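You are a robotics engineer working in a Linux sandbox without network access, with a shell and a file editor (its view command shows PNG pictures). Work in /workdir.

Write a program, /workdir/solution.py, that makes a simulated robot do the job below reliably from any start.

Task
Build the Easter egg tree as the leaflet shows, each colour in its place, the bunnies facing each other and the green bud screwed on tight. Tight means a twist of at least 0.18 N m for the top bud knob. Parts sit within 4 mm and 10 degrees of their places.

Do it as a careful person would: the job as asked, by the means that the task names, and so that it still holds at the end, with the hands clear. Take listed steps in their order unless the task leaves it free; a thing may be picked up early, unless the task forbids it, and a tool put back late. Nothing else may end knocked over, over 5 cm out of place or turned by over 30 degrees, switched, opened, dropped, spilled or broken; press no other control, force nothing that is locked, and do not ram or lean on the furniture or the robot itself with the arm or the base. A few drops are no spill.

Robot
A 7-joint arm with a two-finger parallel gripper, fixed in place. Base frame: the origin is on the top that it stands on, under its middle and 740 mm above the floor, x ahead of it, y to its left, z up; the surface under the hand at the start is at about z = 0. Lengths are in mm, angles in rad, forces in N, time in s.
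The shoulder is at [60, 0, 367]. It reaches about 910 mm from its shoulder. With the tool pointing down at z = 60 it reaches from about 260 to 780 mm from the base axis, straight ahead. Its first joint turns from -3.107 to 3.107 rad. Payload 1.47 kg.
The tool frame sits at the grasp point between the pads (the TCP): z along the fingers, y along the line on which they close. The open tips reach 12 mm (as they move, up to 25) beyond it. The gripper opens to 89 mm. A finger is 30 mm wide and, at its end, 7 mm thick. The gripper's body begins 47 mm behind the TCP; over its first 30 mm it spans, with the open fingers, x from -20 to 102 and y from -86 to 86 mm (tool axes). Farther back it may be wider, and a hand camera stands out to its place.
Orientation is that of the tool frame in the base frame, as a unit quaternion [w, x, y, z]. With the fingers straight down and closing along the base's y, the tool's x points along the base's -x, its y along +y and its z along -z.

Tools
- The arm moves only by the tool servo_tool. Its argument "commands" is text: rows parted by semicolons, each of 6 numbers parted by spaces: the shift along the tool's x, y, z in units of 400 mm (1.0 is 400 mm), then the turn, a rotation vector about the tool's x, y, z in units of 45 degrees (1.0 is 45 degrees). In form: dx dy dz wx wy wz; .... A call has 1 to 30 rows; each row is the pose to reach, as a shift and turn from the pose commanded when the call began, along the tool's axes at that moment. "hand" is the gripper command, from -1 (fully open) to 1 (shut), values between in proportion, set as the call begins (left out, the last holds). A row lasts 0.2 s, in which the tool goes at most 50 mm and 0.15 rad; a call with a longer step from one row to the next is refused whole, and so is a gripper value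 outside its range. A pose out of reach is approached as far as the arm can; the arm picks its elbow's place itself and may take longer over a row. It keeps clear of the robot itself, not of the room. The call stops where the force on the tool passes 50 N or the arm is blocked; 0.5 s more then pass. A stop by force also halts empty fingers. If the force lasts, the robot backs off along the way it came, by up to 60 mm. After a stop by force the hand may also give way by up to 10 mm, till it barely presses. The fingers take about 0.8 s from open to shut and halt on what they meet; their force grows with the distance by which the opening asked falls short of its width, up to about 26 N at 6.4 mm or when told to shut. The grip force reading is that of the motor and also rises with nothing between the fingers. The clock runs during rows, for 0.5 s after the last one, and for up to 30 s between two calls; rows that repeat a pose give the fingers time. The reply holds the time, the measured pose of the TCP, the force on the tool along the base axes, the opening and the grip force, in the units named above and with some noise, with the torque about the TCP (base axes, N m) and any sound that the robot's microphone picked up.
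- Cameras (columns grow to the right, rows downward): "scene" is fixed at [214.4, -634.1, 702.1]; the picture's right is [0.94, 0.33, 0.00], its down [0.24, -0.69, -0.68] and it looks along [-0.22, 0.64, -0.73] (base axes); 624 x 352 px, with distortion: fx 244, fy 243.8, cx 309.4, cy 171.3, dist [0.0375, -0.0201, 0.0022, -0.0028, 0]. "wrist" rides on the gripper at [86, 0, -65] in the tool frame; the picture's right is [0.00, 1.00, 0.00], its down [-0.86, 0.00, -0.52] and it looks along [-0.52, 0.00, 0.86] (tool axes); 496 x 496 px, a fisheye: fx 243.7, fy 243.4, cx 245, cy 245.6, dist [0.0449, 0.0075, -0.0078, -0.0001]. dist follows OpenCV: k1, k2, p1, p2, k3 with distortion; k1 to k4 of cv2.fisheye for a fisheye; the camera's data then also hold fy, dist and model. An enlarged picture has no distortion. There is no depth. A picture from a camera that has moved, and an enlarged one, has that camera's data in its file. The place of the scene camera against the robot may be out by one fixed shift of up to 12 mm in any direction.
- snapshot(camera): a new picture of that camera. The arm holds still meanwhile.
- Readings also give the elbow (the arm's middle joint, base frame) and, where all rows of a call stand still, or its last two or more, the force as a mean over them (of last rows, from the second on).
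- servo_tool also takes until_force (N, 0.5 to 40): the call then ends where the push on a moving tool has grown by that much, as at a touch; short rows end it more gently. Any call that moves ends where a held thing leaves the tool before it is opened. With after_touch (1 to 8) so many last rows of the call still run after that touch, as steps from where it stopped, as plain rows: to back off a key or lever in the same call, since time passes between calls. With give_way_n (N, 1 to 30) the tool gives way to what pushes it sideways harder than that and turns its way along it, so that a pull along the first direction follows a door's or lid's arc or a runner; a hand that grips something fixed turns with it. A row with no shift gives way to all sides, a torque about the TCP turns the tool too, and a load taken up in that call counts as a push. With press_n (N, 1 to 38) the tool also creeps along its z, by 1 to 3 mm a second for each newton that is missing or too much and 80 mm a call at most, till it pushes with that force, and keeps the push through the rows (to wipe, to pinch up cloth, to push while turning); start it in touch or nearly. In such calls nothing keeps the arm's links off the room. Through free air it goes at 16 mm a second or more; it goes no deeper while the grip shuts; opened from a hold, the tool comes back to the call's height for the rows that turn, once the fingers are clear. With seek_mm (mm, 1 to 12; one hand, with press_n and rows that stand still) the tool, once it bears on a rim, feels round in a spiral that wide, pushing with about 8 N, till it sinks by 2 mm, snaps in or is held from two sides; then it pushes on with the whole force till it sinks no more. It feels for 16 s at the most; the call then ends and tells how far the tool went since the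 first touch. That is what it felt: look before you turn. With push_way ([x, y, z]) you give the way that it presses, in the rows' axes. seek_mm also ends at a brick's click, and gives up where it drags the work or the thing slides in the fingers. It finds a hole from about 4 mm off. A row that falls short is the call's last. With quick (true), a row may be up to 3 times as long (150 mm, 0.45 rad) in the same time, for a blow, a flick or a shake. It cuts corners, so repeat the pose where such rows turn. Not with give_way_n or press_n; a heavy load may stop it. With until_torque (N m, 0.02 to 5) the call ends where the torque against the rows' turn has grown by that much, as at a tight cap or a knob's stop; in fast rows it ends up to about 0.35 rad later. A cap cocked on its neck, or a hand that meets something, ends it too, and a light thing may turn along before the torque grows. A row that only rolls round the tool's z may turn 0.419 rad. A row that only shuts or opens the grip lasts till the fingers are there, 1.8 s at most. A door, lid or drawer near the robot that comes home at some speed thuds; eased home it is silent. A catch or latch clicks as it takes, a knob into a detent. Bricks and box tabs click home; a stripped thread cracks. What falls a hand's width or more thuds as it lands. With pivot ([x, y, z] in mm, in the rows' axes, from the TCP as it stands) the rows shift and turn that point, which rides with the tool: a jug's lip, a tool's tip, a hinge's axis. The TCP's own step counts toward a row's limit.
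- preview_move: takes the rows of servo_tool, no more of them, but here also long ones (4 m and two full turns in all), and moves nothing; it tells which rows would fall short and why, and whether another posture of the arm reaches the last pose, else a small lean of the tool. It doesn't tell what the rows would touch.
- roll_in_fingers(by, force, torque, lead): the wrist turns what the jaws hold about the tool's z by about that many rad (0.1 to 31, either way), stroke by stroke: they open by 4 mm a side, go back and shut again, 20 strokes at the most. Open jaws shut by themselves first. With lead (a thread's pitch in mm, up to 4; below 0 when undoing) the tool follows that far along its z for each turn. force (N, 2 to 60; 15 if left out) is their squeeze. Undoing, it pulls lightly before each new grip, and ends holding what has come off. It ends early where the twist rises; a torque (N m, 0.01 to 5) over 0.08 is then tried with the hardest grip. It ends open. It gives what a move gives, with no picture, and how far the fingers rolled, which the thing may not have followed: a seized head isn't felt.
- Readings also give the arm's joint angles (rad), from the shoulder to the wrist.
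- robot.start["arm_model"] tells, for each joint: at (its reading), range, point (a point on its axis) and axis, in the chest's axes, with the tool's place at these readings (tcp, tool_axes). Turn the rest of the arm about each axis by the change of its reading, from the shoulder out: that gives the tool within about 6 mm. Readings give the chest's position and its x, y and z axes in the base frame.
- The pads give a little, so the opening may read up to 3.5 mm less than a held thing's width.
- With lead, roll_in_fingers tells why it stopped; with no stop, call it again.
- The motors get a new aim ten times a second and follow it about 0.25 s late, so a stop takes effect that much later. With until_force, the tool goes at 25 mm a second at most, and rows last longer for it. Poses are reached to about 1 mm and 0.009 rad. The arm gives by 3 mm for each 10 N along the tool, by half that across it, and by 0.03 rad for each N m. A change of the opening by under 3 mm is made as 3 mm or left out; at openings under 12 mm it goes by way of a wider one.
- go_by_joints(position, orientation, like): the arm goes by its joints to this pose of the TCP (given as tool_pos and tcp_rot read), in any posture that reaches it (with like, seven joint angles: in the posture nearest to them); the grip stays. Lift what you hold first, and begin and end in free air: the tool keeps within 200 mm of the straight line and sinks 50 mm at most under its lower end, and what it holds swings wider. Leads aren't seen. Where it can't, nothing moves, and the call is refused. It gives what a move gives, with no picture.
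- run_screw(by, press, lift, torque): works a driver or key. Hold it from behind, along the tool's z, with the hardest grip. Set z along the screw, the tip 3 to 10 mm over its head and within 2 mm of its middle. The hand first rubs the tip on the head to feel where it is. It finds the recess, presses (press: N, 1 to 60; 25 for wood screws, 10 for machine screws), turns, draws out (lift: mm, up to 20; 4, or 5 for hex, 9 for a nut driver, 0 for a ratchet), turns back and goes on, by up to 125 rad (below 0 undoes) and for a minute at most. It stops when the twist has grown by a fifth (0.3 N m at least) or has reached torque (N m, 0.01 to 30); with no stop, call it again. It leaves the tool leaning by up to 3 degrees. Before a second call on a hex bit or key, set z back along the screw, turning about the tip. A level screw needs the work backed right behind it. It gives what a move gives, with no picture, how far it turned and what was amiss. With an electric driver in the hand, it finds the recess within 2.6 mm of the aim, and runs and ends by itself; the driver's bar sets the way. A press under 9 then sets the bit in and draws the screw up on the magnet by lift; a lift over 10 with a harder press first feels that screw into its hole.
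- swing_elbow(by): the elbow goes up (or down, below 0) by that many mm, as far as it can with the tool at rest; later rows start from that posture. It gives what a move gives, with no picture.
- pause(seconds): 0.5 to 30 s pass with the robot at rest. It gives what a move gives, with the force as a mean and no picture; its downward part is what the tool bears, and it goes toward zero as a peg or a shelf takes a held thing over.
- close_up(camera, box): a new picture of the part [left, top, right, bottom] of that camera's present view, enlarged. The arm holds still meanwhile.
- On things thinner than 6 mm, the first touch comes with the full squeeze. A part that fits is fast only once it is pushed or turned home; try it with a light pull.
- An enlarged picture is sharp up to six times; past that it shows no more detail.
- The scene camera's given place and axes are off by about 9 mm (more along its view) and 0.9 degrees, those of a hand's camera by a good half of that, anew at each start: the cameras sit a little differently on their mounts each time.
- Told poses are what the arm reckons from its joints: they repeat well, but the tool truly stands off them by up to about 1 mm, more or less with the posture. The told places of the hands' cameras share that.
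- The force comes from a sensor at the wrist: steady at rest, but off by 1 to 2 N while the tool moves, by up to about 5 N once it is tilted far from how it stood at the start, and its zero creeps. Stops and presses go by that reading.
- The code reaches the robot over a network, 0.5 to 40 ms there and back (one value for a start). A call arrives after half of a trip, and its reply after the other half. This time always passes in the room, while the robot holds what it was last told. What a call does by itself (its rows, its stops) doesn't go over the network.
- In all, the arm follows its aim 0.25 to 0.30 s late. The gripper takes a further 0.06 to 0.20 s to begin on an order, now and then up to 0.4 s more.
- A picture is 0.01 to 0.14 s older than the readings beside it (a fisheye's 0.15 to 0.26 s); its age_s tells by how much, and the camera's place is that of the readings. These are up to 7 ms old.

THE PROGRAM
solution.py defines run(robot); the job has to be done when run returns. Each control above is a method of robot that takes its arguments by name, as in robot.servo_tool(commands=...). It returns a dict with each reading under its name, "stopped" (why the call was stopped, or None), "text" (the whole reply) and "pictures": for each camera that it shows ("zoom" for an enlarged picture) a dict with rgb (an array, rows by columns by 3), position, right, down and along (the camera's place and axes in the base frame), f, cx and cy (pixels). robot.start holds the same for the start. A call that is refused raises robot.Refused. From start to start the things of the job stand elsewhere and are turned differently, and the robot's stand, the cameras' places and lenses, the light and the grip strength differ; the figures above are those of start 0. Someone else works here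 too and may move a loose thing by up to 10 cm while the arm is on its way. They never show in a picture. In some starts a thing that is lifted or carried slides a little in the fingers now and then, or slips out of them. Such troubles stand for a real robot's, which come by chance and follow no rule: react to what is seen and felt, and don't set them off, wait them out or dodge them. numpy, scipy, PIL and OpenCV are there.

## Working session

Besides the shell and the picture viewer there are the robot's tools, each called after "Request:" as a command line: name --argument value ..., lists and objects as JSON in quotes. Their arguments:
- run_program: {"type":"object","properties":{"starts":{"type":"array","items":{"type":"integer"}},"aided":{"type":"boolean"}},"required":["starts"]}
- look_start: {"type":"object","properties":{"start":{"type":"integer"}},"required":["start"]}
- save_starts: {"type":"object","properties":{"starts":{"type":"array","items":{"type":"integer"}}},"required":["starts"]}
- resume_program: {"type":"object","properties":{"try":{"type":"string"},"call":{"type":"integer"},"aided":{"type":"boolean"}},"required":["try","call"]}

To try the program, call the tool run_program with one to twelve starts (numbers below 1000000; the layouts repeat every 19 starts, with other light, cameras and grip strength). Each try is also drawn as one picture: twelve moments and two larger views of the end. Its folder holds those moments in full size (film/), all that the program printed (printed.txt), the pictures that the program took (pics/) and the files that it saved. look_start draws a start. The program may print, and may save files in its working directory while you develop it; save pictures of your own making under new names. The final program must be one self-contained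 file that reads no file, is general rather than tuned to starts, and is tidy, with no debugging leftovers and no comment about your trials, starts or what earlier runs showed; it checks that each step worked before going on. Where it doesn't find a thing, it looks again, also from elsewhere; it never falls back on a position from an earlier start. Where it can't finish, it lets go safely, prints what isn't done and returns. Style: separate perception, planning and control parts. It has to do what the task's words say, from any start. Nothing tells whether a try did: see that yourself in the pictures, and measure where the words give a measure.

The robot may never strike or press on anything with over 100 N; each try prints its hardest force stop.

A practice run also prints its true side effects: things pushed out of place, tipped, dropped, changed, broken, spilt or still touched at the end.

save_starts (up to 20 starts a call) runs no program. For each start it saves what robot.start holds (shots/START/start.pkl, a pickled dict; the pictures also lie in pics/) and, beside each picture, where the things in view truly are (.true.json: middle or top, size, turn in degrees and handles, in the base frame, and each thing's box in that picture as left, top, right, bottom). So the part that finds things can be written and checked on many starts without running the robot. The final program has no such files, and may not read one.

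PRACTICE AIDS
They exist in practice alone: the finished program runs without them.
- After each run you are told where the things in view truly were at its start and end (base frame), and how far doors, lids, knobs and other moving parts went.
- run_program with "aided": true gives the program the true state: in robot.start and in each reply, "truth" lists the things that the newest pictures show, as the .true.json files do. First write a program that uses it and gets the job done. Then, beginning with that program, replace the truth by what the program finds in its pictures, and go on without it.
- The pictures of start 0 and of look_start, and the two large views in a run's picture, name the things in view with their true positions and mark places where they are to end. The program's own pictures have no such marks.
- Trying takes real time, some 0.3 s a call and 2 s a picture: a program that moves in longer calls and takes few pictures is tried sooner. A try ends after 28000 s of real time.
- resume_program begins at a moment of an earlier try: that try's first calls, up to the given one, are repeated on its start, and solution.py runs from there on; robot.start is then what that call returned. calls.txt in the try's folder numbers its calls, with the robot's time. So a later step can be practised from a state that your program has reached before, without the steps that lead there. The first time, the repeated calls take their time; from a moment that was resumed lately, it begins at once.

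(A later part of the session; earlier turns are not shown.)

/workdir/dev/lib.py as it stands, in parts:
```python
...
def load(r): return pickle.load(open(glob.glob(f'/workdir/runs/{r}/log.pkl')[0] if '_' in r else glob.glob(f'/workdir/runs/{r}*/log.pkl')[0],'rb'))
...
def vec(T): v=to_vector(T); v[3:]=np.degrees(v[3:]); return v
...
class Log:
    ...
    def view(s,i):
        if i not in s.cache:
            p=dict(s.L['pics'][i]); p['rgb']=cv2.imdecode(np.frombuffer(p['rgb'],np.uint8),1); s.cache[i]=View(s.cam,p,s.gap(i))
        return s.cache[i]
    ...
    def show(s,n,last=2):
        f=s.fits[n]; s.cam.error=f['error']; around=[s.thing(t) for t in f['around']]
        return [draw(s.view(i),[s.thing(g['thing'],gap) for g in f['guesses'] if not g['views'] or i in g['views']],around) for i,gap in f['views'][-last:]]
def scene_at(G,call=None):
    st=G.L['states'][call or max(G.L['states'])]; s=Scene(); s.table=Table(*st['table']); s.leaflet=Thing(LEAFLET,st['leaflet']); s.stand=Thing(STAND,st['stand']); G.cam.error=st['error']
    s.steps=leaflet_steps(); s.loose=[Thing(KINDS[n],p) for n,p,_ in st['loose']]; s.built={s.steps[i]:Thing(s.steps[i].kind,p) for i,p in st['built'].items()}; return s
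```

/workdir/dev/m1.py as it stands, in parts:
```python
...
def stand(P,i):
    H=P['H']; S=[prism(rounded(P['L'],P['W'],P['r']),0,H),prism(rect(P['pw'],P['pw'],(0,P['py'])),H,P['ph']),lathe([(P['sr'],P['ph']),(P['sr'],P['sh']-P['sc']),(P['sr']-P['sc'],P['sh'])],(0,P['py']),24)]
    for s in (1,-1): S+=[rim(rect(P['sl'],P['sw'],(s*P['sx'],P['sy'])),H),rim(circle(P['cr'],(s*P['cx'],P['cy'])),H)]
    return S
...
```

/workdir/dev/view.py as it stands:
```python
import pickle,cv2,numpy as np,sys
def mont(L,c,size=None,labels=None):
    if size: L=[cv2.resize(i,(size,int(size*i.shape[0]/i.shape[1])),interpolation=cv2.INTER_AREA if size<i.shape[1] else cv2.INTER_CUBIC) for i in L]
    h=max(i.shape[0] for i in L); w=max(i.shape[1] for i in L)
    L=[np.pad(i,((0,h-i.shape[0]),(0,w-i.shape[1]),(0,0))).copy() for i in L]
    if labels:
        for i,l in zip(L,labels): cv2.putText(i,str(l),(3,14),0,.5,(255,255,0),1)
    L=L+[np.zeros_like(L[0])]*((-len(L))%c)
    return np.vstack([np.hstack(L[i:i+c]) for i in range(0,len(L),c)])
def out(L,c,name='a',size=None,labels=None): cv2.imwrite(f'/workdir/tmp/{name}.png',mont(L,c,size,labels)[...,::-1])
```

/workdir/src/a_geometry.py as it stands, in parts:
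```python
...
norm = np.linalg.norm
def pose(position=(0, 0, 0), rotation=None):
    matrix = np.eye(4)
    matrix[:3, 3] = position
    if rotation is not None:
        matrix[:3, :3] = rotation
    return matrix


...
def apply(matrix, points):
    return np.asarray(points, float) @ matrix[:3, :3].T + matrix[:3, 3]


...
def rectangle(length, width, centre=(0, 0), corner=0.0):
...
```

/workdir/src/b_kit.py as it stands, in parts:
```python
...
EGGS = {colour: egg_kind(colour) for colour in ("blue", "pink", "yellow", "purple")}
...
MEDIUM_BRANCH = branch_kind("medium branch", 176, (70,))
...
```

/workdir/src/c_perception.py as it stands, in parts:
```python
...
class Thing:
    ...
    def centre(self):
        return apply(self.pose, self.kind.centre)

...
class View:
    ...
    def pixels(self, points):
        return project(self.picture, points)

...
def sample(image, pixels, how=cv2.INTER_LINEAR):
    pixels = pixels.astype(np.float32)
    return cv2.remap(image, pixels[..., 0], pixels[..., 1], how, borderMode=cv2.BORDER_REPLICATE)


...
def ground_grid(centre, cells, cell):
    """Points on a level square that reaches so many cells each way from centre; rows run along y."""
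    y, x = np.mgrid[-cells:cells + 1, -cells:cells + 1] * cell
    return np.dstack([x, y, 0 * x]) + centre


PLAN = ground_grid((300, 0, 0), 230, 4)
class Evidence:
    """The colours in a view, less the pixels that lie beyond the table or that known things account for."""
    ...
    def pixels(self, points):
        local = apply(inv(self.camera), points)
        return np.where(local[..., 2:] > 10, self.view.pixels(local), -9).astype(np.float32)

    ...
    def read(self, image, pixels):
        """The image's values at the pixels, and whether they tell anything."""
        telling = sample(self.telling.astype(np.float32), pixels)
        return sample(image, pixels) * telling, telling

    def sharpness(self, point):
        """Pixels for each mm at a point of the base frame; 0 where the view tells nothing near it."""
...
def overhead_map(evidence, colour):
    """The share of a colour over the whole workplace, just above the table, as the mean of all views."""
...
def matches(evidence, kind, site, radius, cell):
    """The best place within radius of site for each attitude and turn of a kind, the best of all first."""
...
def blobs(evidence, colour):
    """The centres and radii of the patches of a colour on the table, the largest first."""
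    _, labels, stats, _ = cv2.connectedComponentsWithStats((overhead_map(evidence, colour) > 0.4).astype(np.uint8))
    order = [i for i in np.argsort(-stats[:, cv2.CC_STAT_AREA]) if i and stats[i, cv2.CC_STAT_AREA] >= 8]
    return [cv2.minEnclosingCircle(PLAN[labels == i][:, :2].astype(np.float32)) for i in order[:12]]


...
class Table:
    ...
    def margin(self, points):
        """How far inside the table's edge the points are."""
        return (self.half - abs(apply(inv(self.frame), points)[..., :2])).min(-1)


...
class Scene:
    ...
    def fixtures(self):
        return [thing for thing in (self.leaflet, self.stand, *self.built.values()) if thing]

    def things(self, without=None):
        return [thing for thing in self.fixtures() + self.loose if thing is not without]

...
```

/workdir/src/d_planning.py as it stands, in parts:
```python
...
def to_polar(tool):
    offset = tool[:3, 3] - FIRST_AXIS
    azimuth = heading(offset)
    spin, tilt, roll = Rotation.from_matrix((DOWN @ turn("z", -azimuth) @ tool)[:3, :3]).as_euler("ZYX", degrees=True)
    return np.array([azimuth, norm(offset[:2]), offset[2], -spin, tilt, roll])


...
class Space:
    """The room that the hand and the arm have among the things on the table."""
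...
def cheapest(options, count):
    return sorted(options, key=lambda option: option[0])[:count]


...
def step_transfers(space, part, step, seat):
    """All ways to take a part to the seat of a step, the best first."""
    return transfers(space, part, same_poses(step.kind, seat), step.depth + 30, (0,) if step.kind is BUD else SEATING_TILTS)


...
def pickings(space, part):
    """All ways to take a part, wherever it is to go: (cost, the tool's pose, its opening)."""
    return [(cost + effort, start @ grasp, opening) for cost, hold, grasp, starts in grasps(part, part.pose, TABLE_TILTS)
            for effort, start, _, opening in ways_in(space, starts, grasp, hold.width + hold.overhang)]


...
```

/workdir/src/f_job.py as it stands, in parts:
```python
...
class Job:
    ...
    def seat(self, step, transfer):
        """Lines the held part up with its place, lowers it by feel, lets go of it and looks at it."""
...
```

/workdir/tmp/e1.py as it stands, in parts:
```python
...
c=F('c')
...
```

View /workdir/tmp/a.png

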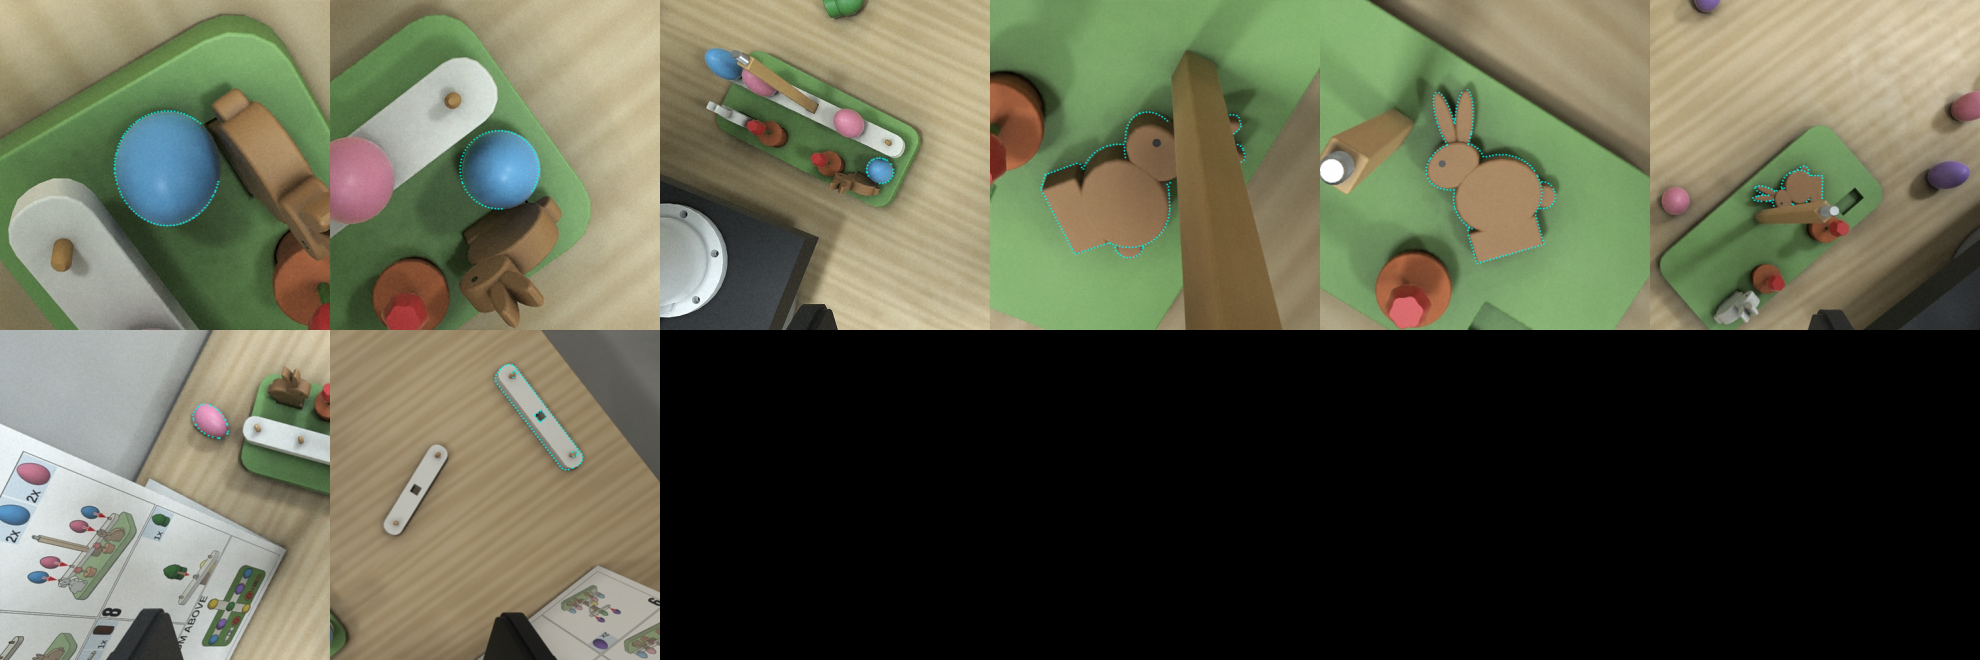

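```bash
cd /workdir && cat > tmp/t125.py <<'E'
exec(open('/workdir/dev/lib.py').read())
G=Log('063_start125'); print(sorted(G.L['states']))
for call in (97,968,1082):
    S=scene_at(G,call); p=[q for q in S.loose if q.kind is MEDIUM_BRANCH][0]; step=[s for s in S.steps if s.kind is MEDIUM_BRANCH][0]
    sp=Space(S.things(p),S.table); print(call,vec(p.pose),S.table.margin(p.centre),vec(S.table.frame),S.table.half)
    P=pickings(sp,p); print(' pickings',len(P),[(round(c,1),to_polar(t)) for c,t,o in cheapest(P,4)])
    T=step_transfers(sp,p,step,S.seat(step)); print(' transfers',len(T),[(round(t.cost,1),to_polar(t.start@t.grasp)) for t in T[:4]])
for i,(n,k,r,t) in enumerate(G.calls[1000:1015]): print(1000+i,n,str(r)[:150] if n=='preview_move' else '')
E
python3 tmp/t125.py; grep -n "medium" runs/063_start125/notes.txt | grep -v "#" | head; grep -h "medium" runs/*start11/notes.txt runs/*start106/notes.txt | grep plan | tail -5
```

```text
[97, 191, 228, 263, 354, 381, 496, 525, 572, 615, 663, 722, 755, 789, 828, 866, 968, 1011, 1082, 1187, 1290, 1397, 1399]
97 [265.94 643.96  -2.6   -0.17   0.01  -0.81] 81.92745986046452 [283.49 118.82   0.     0.     0.    90.5 ] [607.24 405.77]
 pickings 0 []
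 transfers 0 []
968 [265.78 643.83  -2.71  -0.17   0.01  -0.81] 82.06220359285771 [283.49 118.82   0.     0.     0.    90.5 ] [607.24 405.77]
 pickings 0 []
 transfers 0 []
1082 [265.84 644.03  -2.44  -0.16   0.01  -0.81] 81.8618818657078 [283.49 118.82   0.     0.     0.    90.5 ] [607.24 405.77]
 pickings 0 []
 transfers 0 []
1000 servo_tool 
1001 servo_tool 
1002 servo_tool 
1003 servo_tool 
1004 servo_tool 
1005 servo_tool 
1006 servo_tool 
1007 servo_tool 
1008 servo_tool 
1009 snapshot 
1010 close_up 
1011 preview_move {'stopped': None, 'text': 'every row is in reach', 'every row is in reach': ''}
1012 servo_tool 
1013 swing_elbow 
1014 preview_move {'stopped': None, 'text': 'every row is in reach', 'every row is in reach': ''}
861:[1011] TROUBLE in build no medium branch can be brought to its place
1010:[1082] TROUBLE in build no medium branch can be brought to its place
1203:[1187] TROUBLE in build no medium branch can be brought to its place
1397:[1290] TROUBLE in build no medium branch can be brought to its place
1606:[1397] TROUBLE in build no medium branch can be brought to its place
[531] plan medium branch  c2.0 hold (40, 0, 7.5) [ 69 690  26 -70   0] [ 21 312 133 -19   0] 
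[544] plan medium branch  c10.4 hold (55, 0, 7.5) [ 68 696  25 -68   0] [ 19 327 133 -18   0] 
[674] plan medium branch  c1.7 hold (40, 0, 7.5) [ 86 512  26 -56   0] [ 20 313 133 -19   0] 
```

```bash
cd /workdir; cat > tmp/tables.py <<'E'
exec(open('/workdir/dev/lib.py').read())
rows={}
for f in sorted(glob.glob('/workdir/runs/0[56]*/log.pkl')):
    r=f.split('/')[-2]; n=int(r.split('start')[1])
    if n%19 not in (11,15,10): continue
    L=load(r)
    if not L.get('states'): continue
    fr,h=L['states'][min(L['states'])]['table']; c=apply(fr,np.c_[rectangle(*(2*h)),np.zeros(4)])[:,:2]
    print(n%19,r,np.sort(2*h).round(),c[np.argsort(np.arctan2(*(c-c.mean(0)).T))].round().ravel())
E
python3 tmp/tables.py | sort -n
```

```text
10 055_start105 [ 819. 1223.] [-128. -691. -117.  533.  702.  526.  692. -698.]
10 057_start105 [ 819. 1223.] [-128. -690. -117.  533.  702.  526.  692. -698.]
10 063_start124 [ 806. 1202.] [-118. -682. -118.  520.  688.  520.  688. -682.]
11 055_start106 [ 817. 1218.] [-116. -496. -136.  722.  681.  735.  701. -483.]
11 063_start125 [ 812. 1214.] [-117. -492. -128.  722.  684.  730.  695. -485.]
15 052_start15 [ 824. 1229.] [-117. -498. -128.  732.  696.  739.  707. -491.]
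15 055_start110 [ 818. 1225.] [-117. -496. -128.  729.  690.  736.  701. -488.]
15 063_start129 [ 822. 1210.] [-125. -487. -130.  723.  691.  727.  697. -483.]
```

View /workdir/runs/063_start125/film/05_598s.png

```text
The path /workdir/runs/063_start125/film/05_598s.png does not exist. Please provide a valid path.
```

```bash
cd /workdir && ls shots | head -30; ls shots/11 shots/11/pics; python3 - <<'E'
import sys,glob,cv2,numpy as np
ims=[cv2.resize(cv2.imread(glob.glob(f'/workdir/shots/{i}/pics/*scene.png')[0]),(468,264),interpolation=cv2.INTER_AREA) for i in range(19)]
for i,m in enumerate(ims): cv2.putText(m,str(i),(5,25),0,0.9,(0,255,255),2)
ims.append(0*ims[0])
cv2.imwrite('/workdir/tmp/a.png',np.vstack([np.hstack(ims[i:i+4]) for i in range(0,20,4)]))
E
```

```text
0
1
10
11
12
13
14
15
16
17
18
2
3
4
5
6
7
8
9
shots/11:
pics
start.pkl

shots/11/pics:
000_scene.json
000_scene.png
000_scene.true.json
000_wrist.json
000_wrist.png
000_wrist.true.json
```

View /workdir/tmp/a.png

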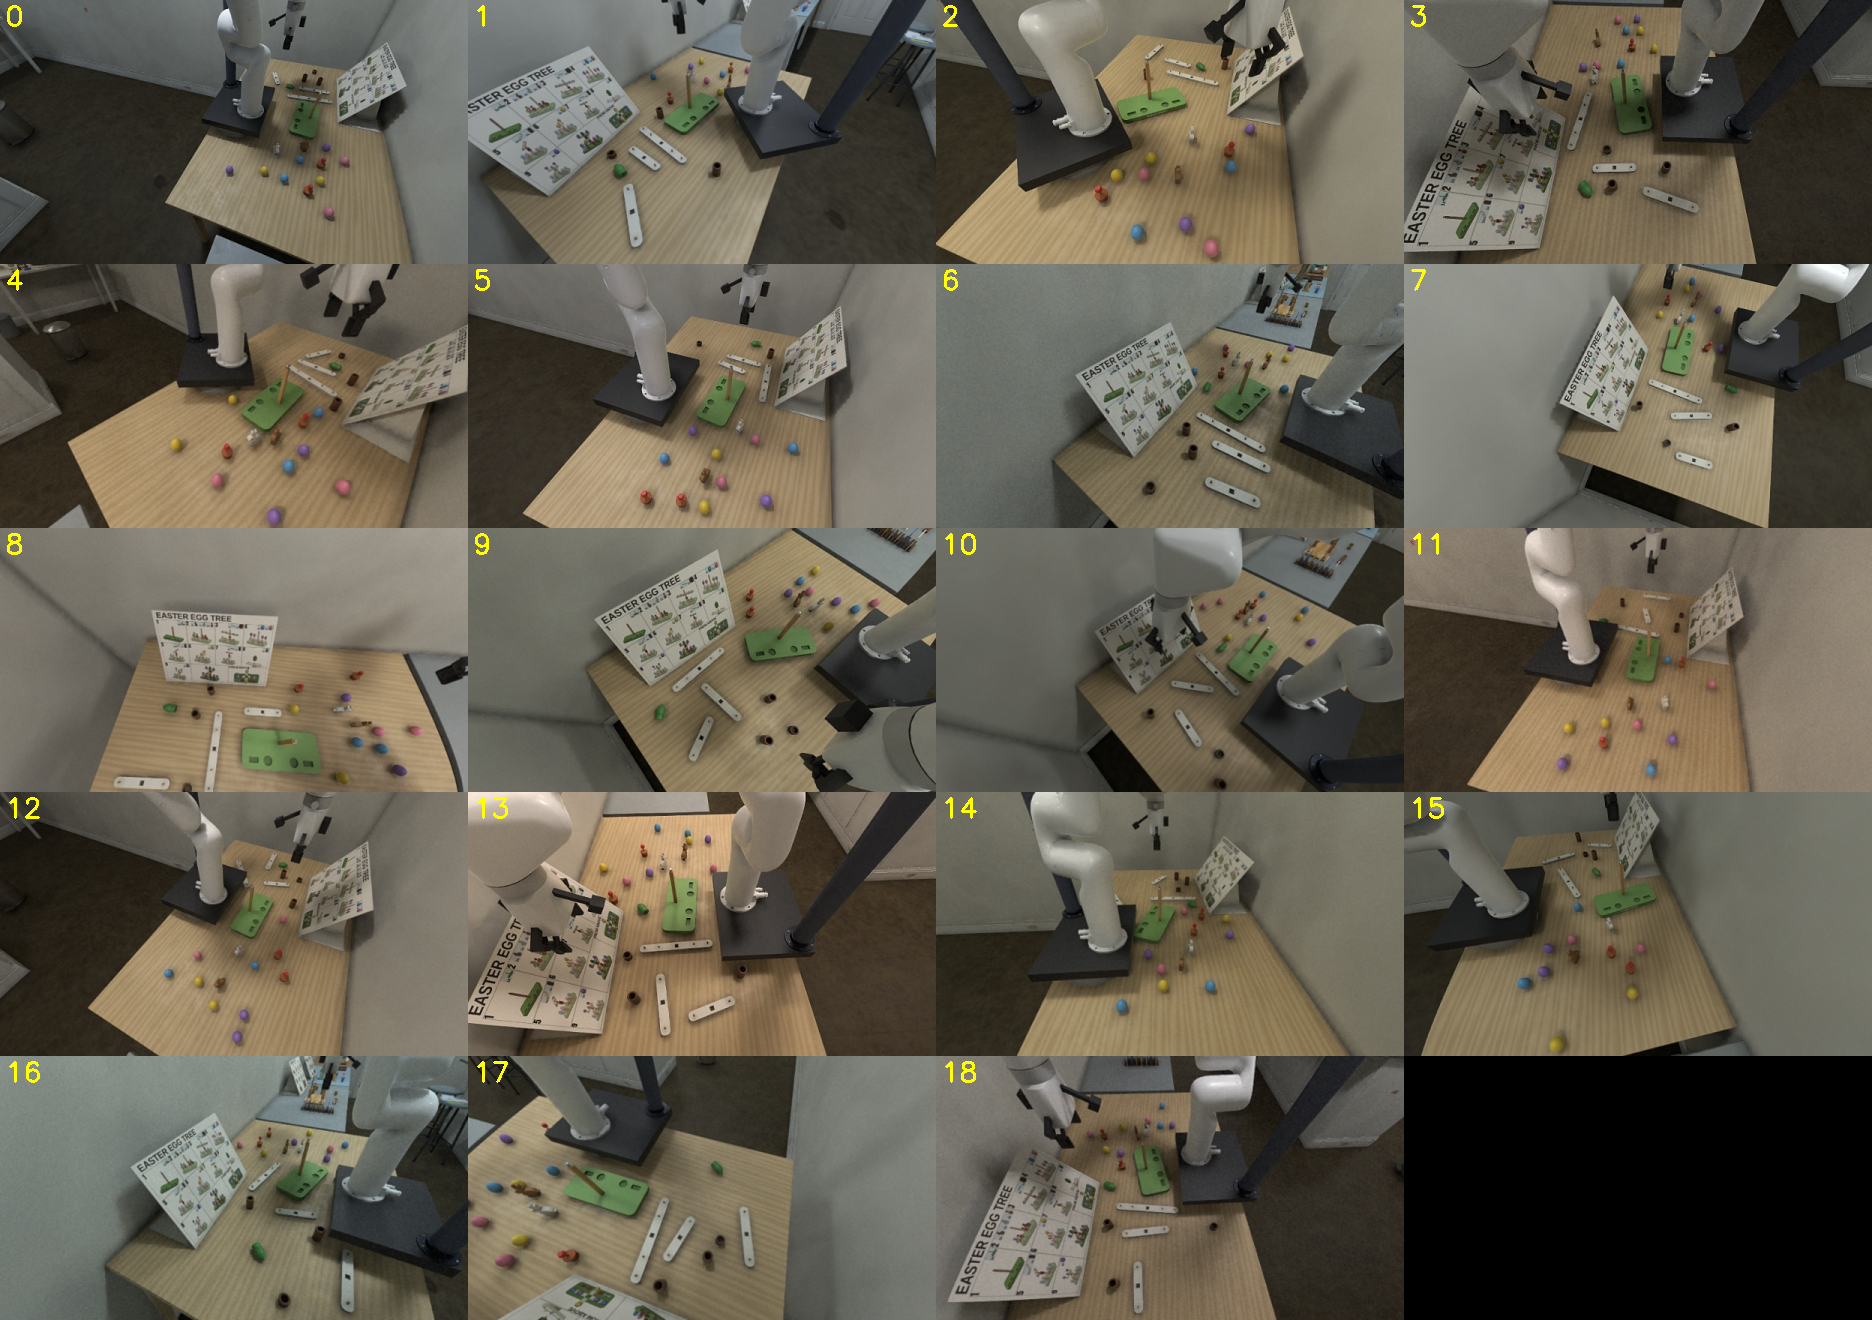

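```bash
cd /workdir && python3 - <<'E'
import cv2,numpy as np,json
ims=[]
for i in (7,10):
    m=cv2.imread(f'/workdir/shots/{i}/pics/000_scene.png')[200:352,150:400]
    m=cv2.resize((255*(m/255.)**0.6).astype(np.uint8),None,fx=4,fy=4,interpolation=cv2.INTER_CUBIC); ims.append(m)
    print(open(f'/workdir/shots/{i}/pics/000_scene.json').read()[:600].replace('\n','').replace(' ',''))
cv2.imwrite('/workdir/tmp/a.png',np.hstack(ims))
E
```

```text
{"position":[403.0,641.3,697.2],"right":[-0.9483,-0.3173,0.0],"down":[-0.2945,0.8802,-0.3722],"along":[0.1181,-0.3529,-0.9282],"f":222.7,"cx":309.4,"cy":171.3,"fy":222.5,"dist":[0.0375,-0.0201,0.0022,-0.0028,0],"model":"radial","age_s":0.095}
{"position":[229.4,490.3,698.9],"right":[-0.7204,-0.6936,0.0],"down":[-0.5819,0.6043,-0.5442],"along":[0.3775,-0.392,-0.8389],"f":235.9,"cx":309.4,"cy":171.3,"fy":235.7,"dist":[0.0375,-0.0201,0.0022,-0.0028,0],"model":"radial","age_s":0.097}
```

View /workdir/tmp/a.png

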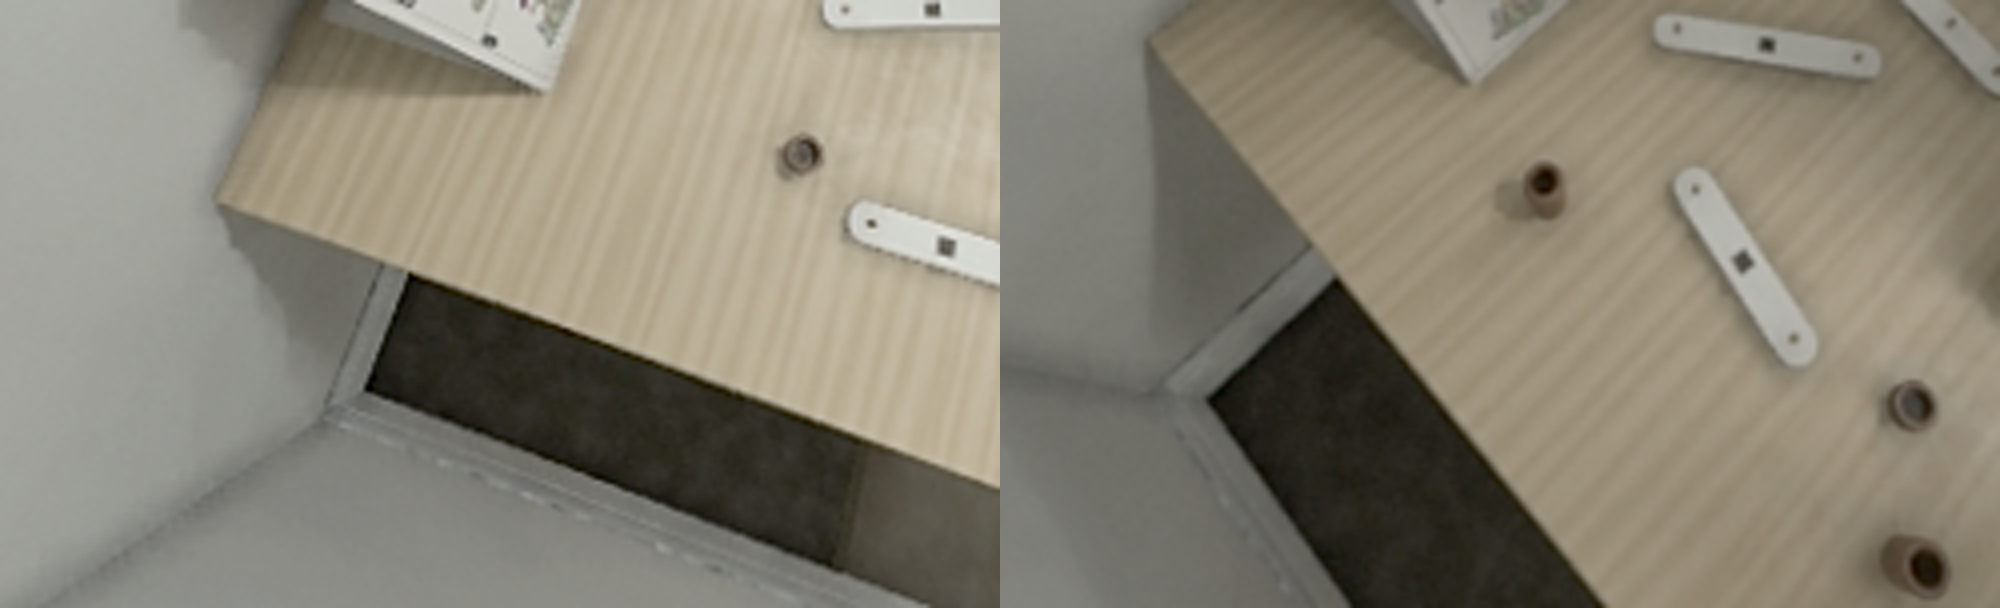

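```bash
cd /workdir && python3 - <<'E'
import cv2,numpy as np,json
for i,pts in ((7,[(367,389,-740),(218,200,0),(999,487,0),(830,565,-740)]),(10,[(210,401,-740),(150,42,0),(600,600,0),(350,607,-740)])):
    j=json.load(open(f'/workdir/shots/{i}/pics/000_scene.json'))
    K=np.array([[j['f'],0,j['cx']],[0,j['fy'],j['cy']],[0,0,1]]); R=np.c_[j['right'],j['down'],j['along']]
    for u,v,z in pts:
        x,y=cv2.undistortPoints(np.array([[[150+(u+.5)/4-.5,200+(v+.5)/4-.5]]]),K,np.array(j['dist'],float))[0,0]
        d=R@[x,y,1]; print(i,(j['position']+d*(z-j['position'][2])/d[2]).round())
E
```

```text
7 [ 706.  933. -740.]
7 [705. 707.   0.]
7 [133. 703.   0.]
7 [  42.  925. -740.]
10 [ 722.  796. -740.]
10 [720. 536.   0.]
10 [215. 537.   0.]
10 [ 412.  798. -740.]
```

```bash
cd /workdir && cat > tmp/bench.py <<'E'
exec(open('/workdir/dev/lib.py').read())
G=Log('063_start125'); S=scene_at(G,97); V=[G.view(i) for i,_ in G.fits[0]['views']]; V=[v for v in V if v.wide]
ims=[]
for z in (-60,0,80,160):
    g=ground_grid((350,-600,z),200,2); s=w=0
    for v in V:
        e=Evidence(v); px=e.pixels(g); t=sample(e.telling.astype(np.float32),px)[...,None]; s=s+sample(v.image,px)*t; w=w+t
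    m=(s/np.maximum(w,.5)).astype(np.uint8).copy()
    for y in (-490,-540,-590): cv2.line(m,(0,int((y+1000)/2)),(30,int((y+1000)/2)),(255,0,0))
    ims.append(m)
out(ims,4,'a',480)
E
python3 tmp/bench.py
```

```text
(no output)
```

View /workdir/tmp/a.png

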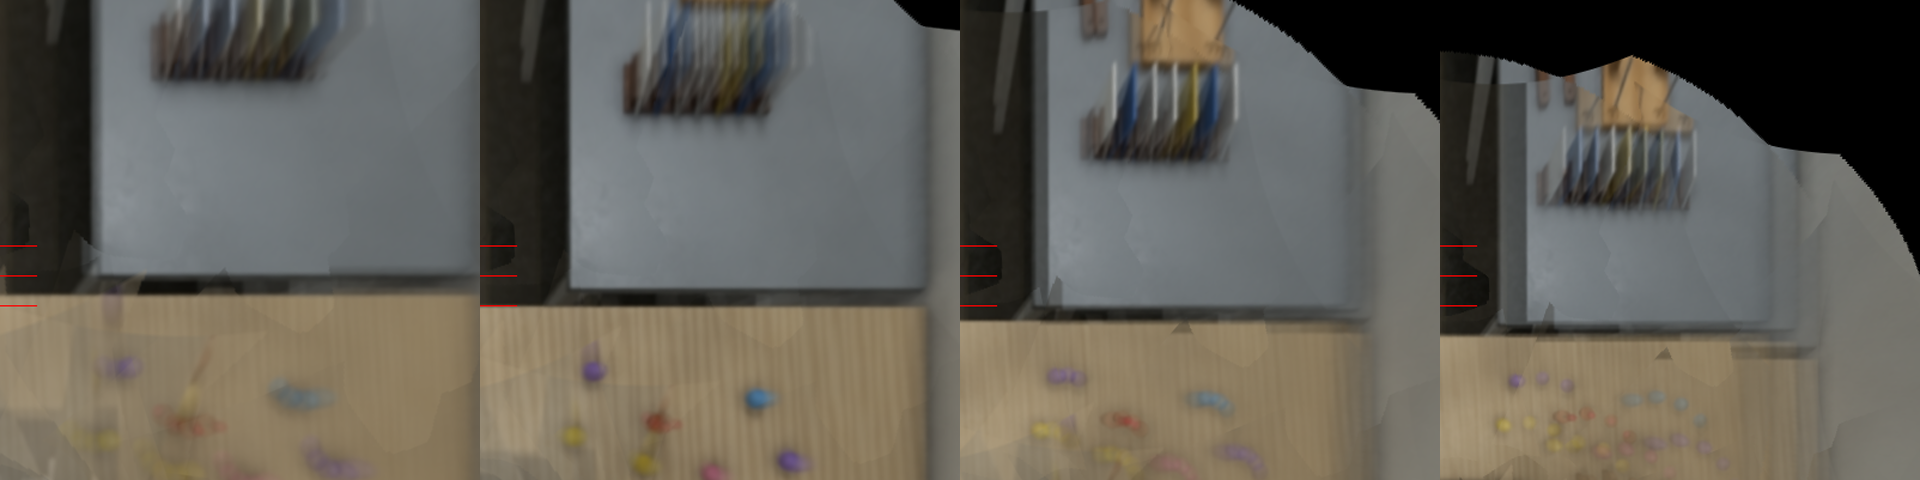

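```bash
cd /workdir && sed -n '/^\[100\] MOVE/,/^\[105\] TROUBLE/p' runs/063_start124/notes.txt | cut -c1-200; sed -n '/^\[535\] plan/,/^\[591\] TROUBLE/p' runs/063_start124/notes.txt | cut -c1-150 | head -40; cat > tmp/t124.py <<'E'
exec(open('/workdir/dev/lib.py').read())
G=Log('063_start124')
for c in (100,161,308,1089,1293):
    S=scene_at(G,c); print(c,[p.centre.round() for p in S.loose if p.kind.name=='blue egg'], vec(S.stand.pose))
ims=[]
for n,f in enumerate(G.fits):
    if 100<f['call']<=105: ims+=G.show(n); print(n,f['call'])
for n,f in enumerate(G.fits):
    if 545<f['call']<=560 and f['guesses'][0]['thing'][0]=='white bunny': last=n
ims+=G.show(last,3)
out(ims,5,'a',400)
E
python3 tmp/t124.py
```

```text
[100] MOVE STAND [0. 0.] -12.0 !
[105]  #74 track_stand stand [ 3.1 -3.6 -0.  -0.  -0.  -1. ] s0.06 !
[105] TROUBLE in place_stand the stand is not where it should be
[535] plan white bunny  c14.1 hold (3, 0, 36) [-42 414  47 150 -25] [ -9 166  62  76 -25] !
[540]  #517 locate white bunny [ 0.5 -1.3  0.3  0.  -0.   0.3] s0.96 
[544]  #518 locate white bunny [-0.3  0.8  0.5 -0.1  0.  -0.2] s0.96 
[547]  #519 attempt white bunny [-0.1 -0.   0.1  0.1  0.  -0.1] s0.90 
[547]  #520 attempt white bunny [-1.3  0.   1.   0.   0.1 -0.1] s0.87 
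[547] taken gap 14.4 
[552]  #521 attempt white bunny [-0. -0. -0. -0.  0.  0.] s0.93 
[552]  #522 attempt white bunny [-1.3 -0.   1.1 -0.1  2.5 -0. ] s0.93 
[552]  #523 track_stand stand [ 1.2  0.2  0.5  0.1 -0.  -0.2] s0.99 
[555]  #524 attempt white bunny [-0. -0. -0. -0.  0.  0.] s0.87 
[555]  #525 attempt white bunny [-1.1 -0.1  1.1 -0.1  3.4 -0.1] s0.91 
[555] SLID white bunny 1.6 mm 3.4 deg s0.87
[555]  #526 track_stand stand [-0.  -0.1 -0.   0.1 -0.   0. ] s0.97 
[558] feel 3 True [223.2 -26.3  69.6] [0.0, -1.1, 0.6] 
[559] feel 5 True [223.4 -26.2  69.3] [-0.7, -0.3, 1.0] 
[561] feel 5 True [224.8 -27.4  69.8] [-0.7, -0.5, 0.8] 
[563] feel 5 True [223.8 -25.9  69.3] [-0.3, -0.2, 1.1] 
[565] feel 5 True [223.6 -25.6  69.1] [-0.3, -0.2, 1.2] 
[567] feel 5 True [222.6 -27.1  69.6] [-0.2, -1.1, 0.5] 
[569] feel 5 True [223.3 -27.1  69.4] [0.1, -0.8, 0.3] 
[571] feel 5 True [224.  -27.4  69. ] [-0.6, -0.2, 1.6] 
[573] feel 5 True [225.3 -27.   69.8] [-0.7, -0.9, 1.0] 
[575] feel 5 True [225.  -25.5  68.8] [-0.1, -0.4, 0.4] 
[577] feel 5 True [223.7 -25.1  69.8] [-0.5, -0.8, 0.2] 
[579] feel 5 True [223.3 -24.6  70. ] [-0.3, -0.8, 0.5] 
[581] feel 5 True [222.8 -25.9  70. ] [-0.6, -0.5, 0.5] 
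[583] feel 5 True [221.8 -26.4  70.3] [-0.3, -0.7, 0.9] 
[585] feel 5 True [222.3 -28.3  69.3] [-0.3, -0.3, 1.3] 
[587] feel 5 True [222.2 -28.5  69.4] [-0.2, -0.7, 0.4] 
[589] feel 5 True [224.6 -28.3  69.1] [-0.5, -0.4, 0.9] 
[591] feel 5 True [224.6 -27.4  69.2] [-1.1, -0.4, 0.8] 
[591] TROUBLE in insert the white bunny found no way in
100 [array([ 420., -527.,   20.]), array([ 192., -575.,   20.])] [ 241.51 -106.15   -0.44   -0.06    0.01  -89.27]
161 [array([ 420., -527.,   20.])] [188.2  -90.65  -0.73  -0.09   0.   -87.3 ]
308 [array([ 420., -528.,   20.])] [ 220.32 -124.45   -0.39   -0.14    0.05 -112.39]
1089 [] [ 220.12 -124.29   -0.59   -0.09    0.16 -112.39]
1293 [array([ 191., -577.,   20.])] [ 220.5  -124.59   -0.27   -0.13    0.09 -112.39]
74 105
```

View /workdir/tmp/a.png

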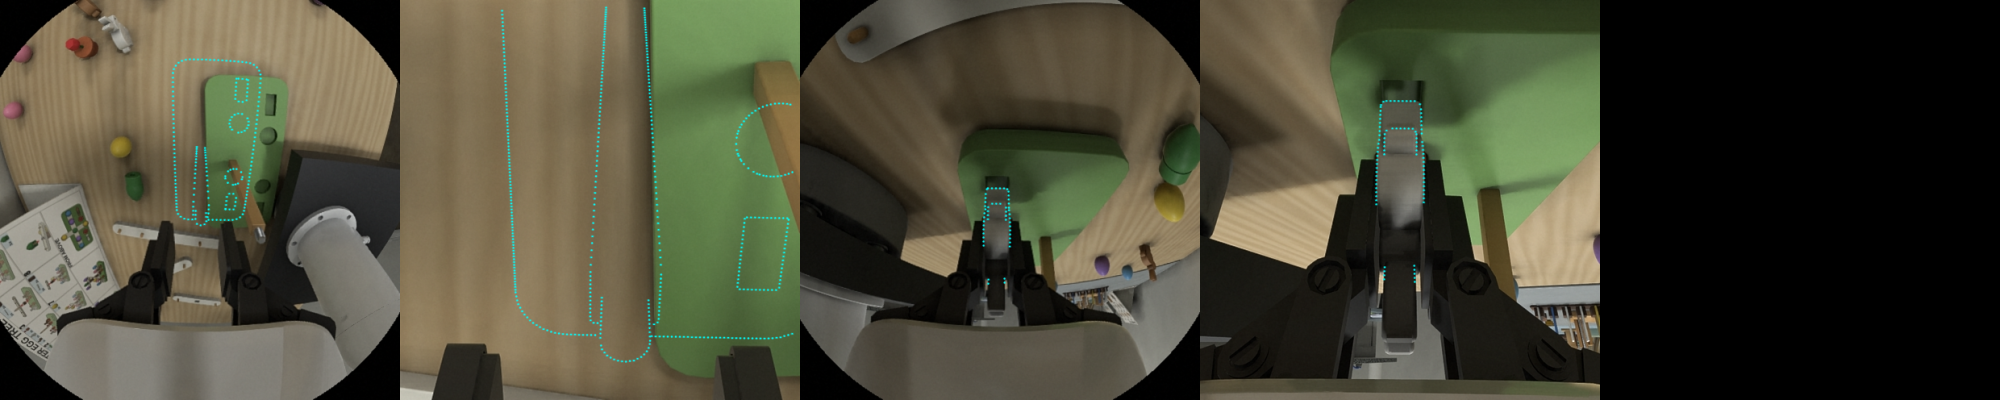

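```bash
cd /workdir && cat > tmp/t124.py <<'E'
exec(open('/workdir/dev/lib.py').read())
G=Log('063_start124'); P=np.array([192,-575,20.])
ims=[]
for lo,hi in ((0,62),(105,161)):
    S=scene_at(G,100); V=[G.view(i) for i,p in enumerate(G.L['pics']) if lo<p['call']<=hi]
    E=[Evidence(v,[S.base,*S.fixtures()],S.table) for v in V]
    print(len(V),[(round(e.sharpness(P),2),e.view.wide) for e in E if e.sharpness(P)>0])
    m=overhead_map(E,'blue'); i,j=np.unravel_index(norm(PLAN[...,:2]-P[:2],axis=2).argmin(),m.shape); print(m[i-4:i+5,j-4:j+5].max(),blobs(E,'blue'))
    for c,r in blobs(E,'blue'): print([(round(x.area),round(x.fill,2),x.pose[2,2].round(1)) for x in matches(E,EGGS['blue'],(*c,0),20,1.5)])
    for e in sorted(E,key=lambda e:-e.sharpness(P))[:3]:
        u,v=e.pixels(P[None])[0].astype(int); im=np.pad(e.view.picture['rgb'],((40,40),(40,40),(0,0)))[v:v+80,u:u+80]; ims.append(im.copy())
out(ims,6,'a',240)
E
python3 tmp/t124.py; grep -n "blue egg" runs/063_start124/notes.txt | sed -n 1,14p | cut -c1-120
```

```text
34 [(np.float32(0.44), True), (np.float32(1.07), False), (np.float32(0.39), True)]
1.0 [((191.5, -578.25), 18.582685470581055), ((422.0, -530.0), 19.799089431762695)]
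[(899, np.float32(0.77), np.float64(1.0)), (793, np.float32(0.6), np.float64(-0.1)), (727, np.float32(0.51), np.float64(-0.1))]
[(969, np.float32(0.76), np.float64(1.0)), (891, np.float32(0.65), np.float64(-0.1)), (823, np.float32(0.56), np.float64(-0.1))]
27 []
0.0 [((422.0, -528.0), 18.868061065673828)]
[(946, np.float32(0.77), np.float64(1.0)), (864, np.float32(0.64), np.float64(-0.1)), (792, np.float32(0.54), np.float64(-0.1))]
608:[997] plan blue egg  c1.4 hold (0, 0, 16.5) [-56 642  31  26 -12] [ -8 224  88  45 -11] 
609:[1002]  #839 locate blue egg [ 0.1 -0.1  0.8  0.  -0.  -0. ] s1.00 
610:[1008]  #840 locate blue egg [ 0.   0.1 -0.2  0.1  0.  -0. ] s1.00 
611:[1011]  #841 attempt blue egg [-0.  -0.  -0.  -0.1 -0.5 -0. ] s0.99 
612:[1011]  #842 attempt blue egg [-0.5 -0.   0.2 -0.1 -2.2 -0. ] s0.99 
614:[1017]  #843 attempt blue egg [-0. -0. -0.  0. -0. -0.] s0.99 
615:[1017]  #844 attempt blue egg [-0.1 -0.1  0.  -0.3 -0.9  0. ] s0.99 
621:[1020]  #849 attempt blue egg [ 0. -0.  0. -0. -0. -0.] s0.98 
622:[1020]  #850 attempt blue egg [-0.4 -0.   0.2 -0.3 -1.8 -0. ] s0.99 
635:[1031]  #p338 presence blue egg 1.00 
636:[1031]  #p339 presence blue egg 1.00 
637:[1031]  #858 sits blue egg [ 0.8  0.5  1.6  0.5 -0.9  0. ] s0.99 
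638:[1031]  #859 sits blue egg [ 1.7  1.1  2.7 -0.2 -0.1  0. ] s1.00 
639:[1031] BUILT blue egg Traceback (most recent call last):
  File "/workdir/tmp/t124.py", line 12, in <module>
    out(ims,6,'a',240)
    ~~~^^^^^^^^^^^^^^^
  File "/workdir/dev/view.py", line 10, in out
    def out(L,c,name='a',size=None,labels=None): cv2.imwrite(f'/workdir/tmp/{name}.png',mont(L,c,size,labels)[...,::-1])
                                                                                        ~~~~^^^^^^^^^^^^^^^^^
  File "/workdir/dev/view.py", line 3, in mont
    if size: L=[cv2.resize(i,(size,int(size*i.shape[0]/i.shape[1])),interpolation=cv2.INTER_AREA if size<i.shape[1] else cv2.INTER_CUBIC) for i in L]
                ~~~~~~~~~~^^^^^^^^^^^^^^^^^^^^^^^^^^^^^^^^^^^^^^^^^^^^^^^^^^^^^^^^^^^^^^^^^^^^^^^^^^^^^^^^^^^^^^^^^^^^^^^^^^^^^^^^^^^^^^^
cv2.error: OpenCV(4.12.0) /io/opencv/modules/imgproc/src/resize.cpp:4208: error: (-215:Assertion failed) !ssize.empty() in function 'resize'
```

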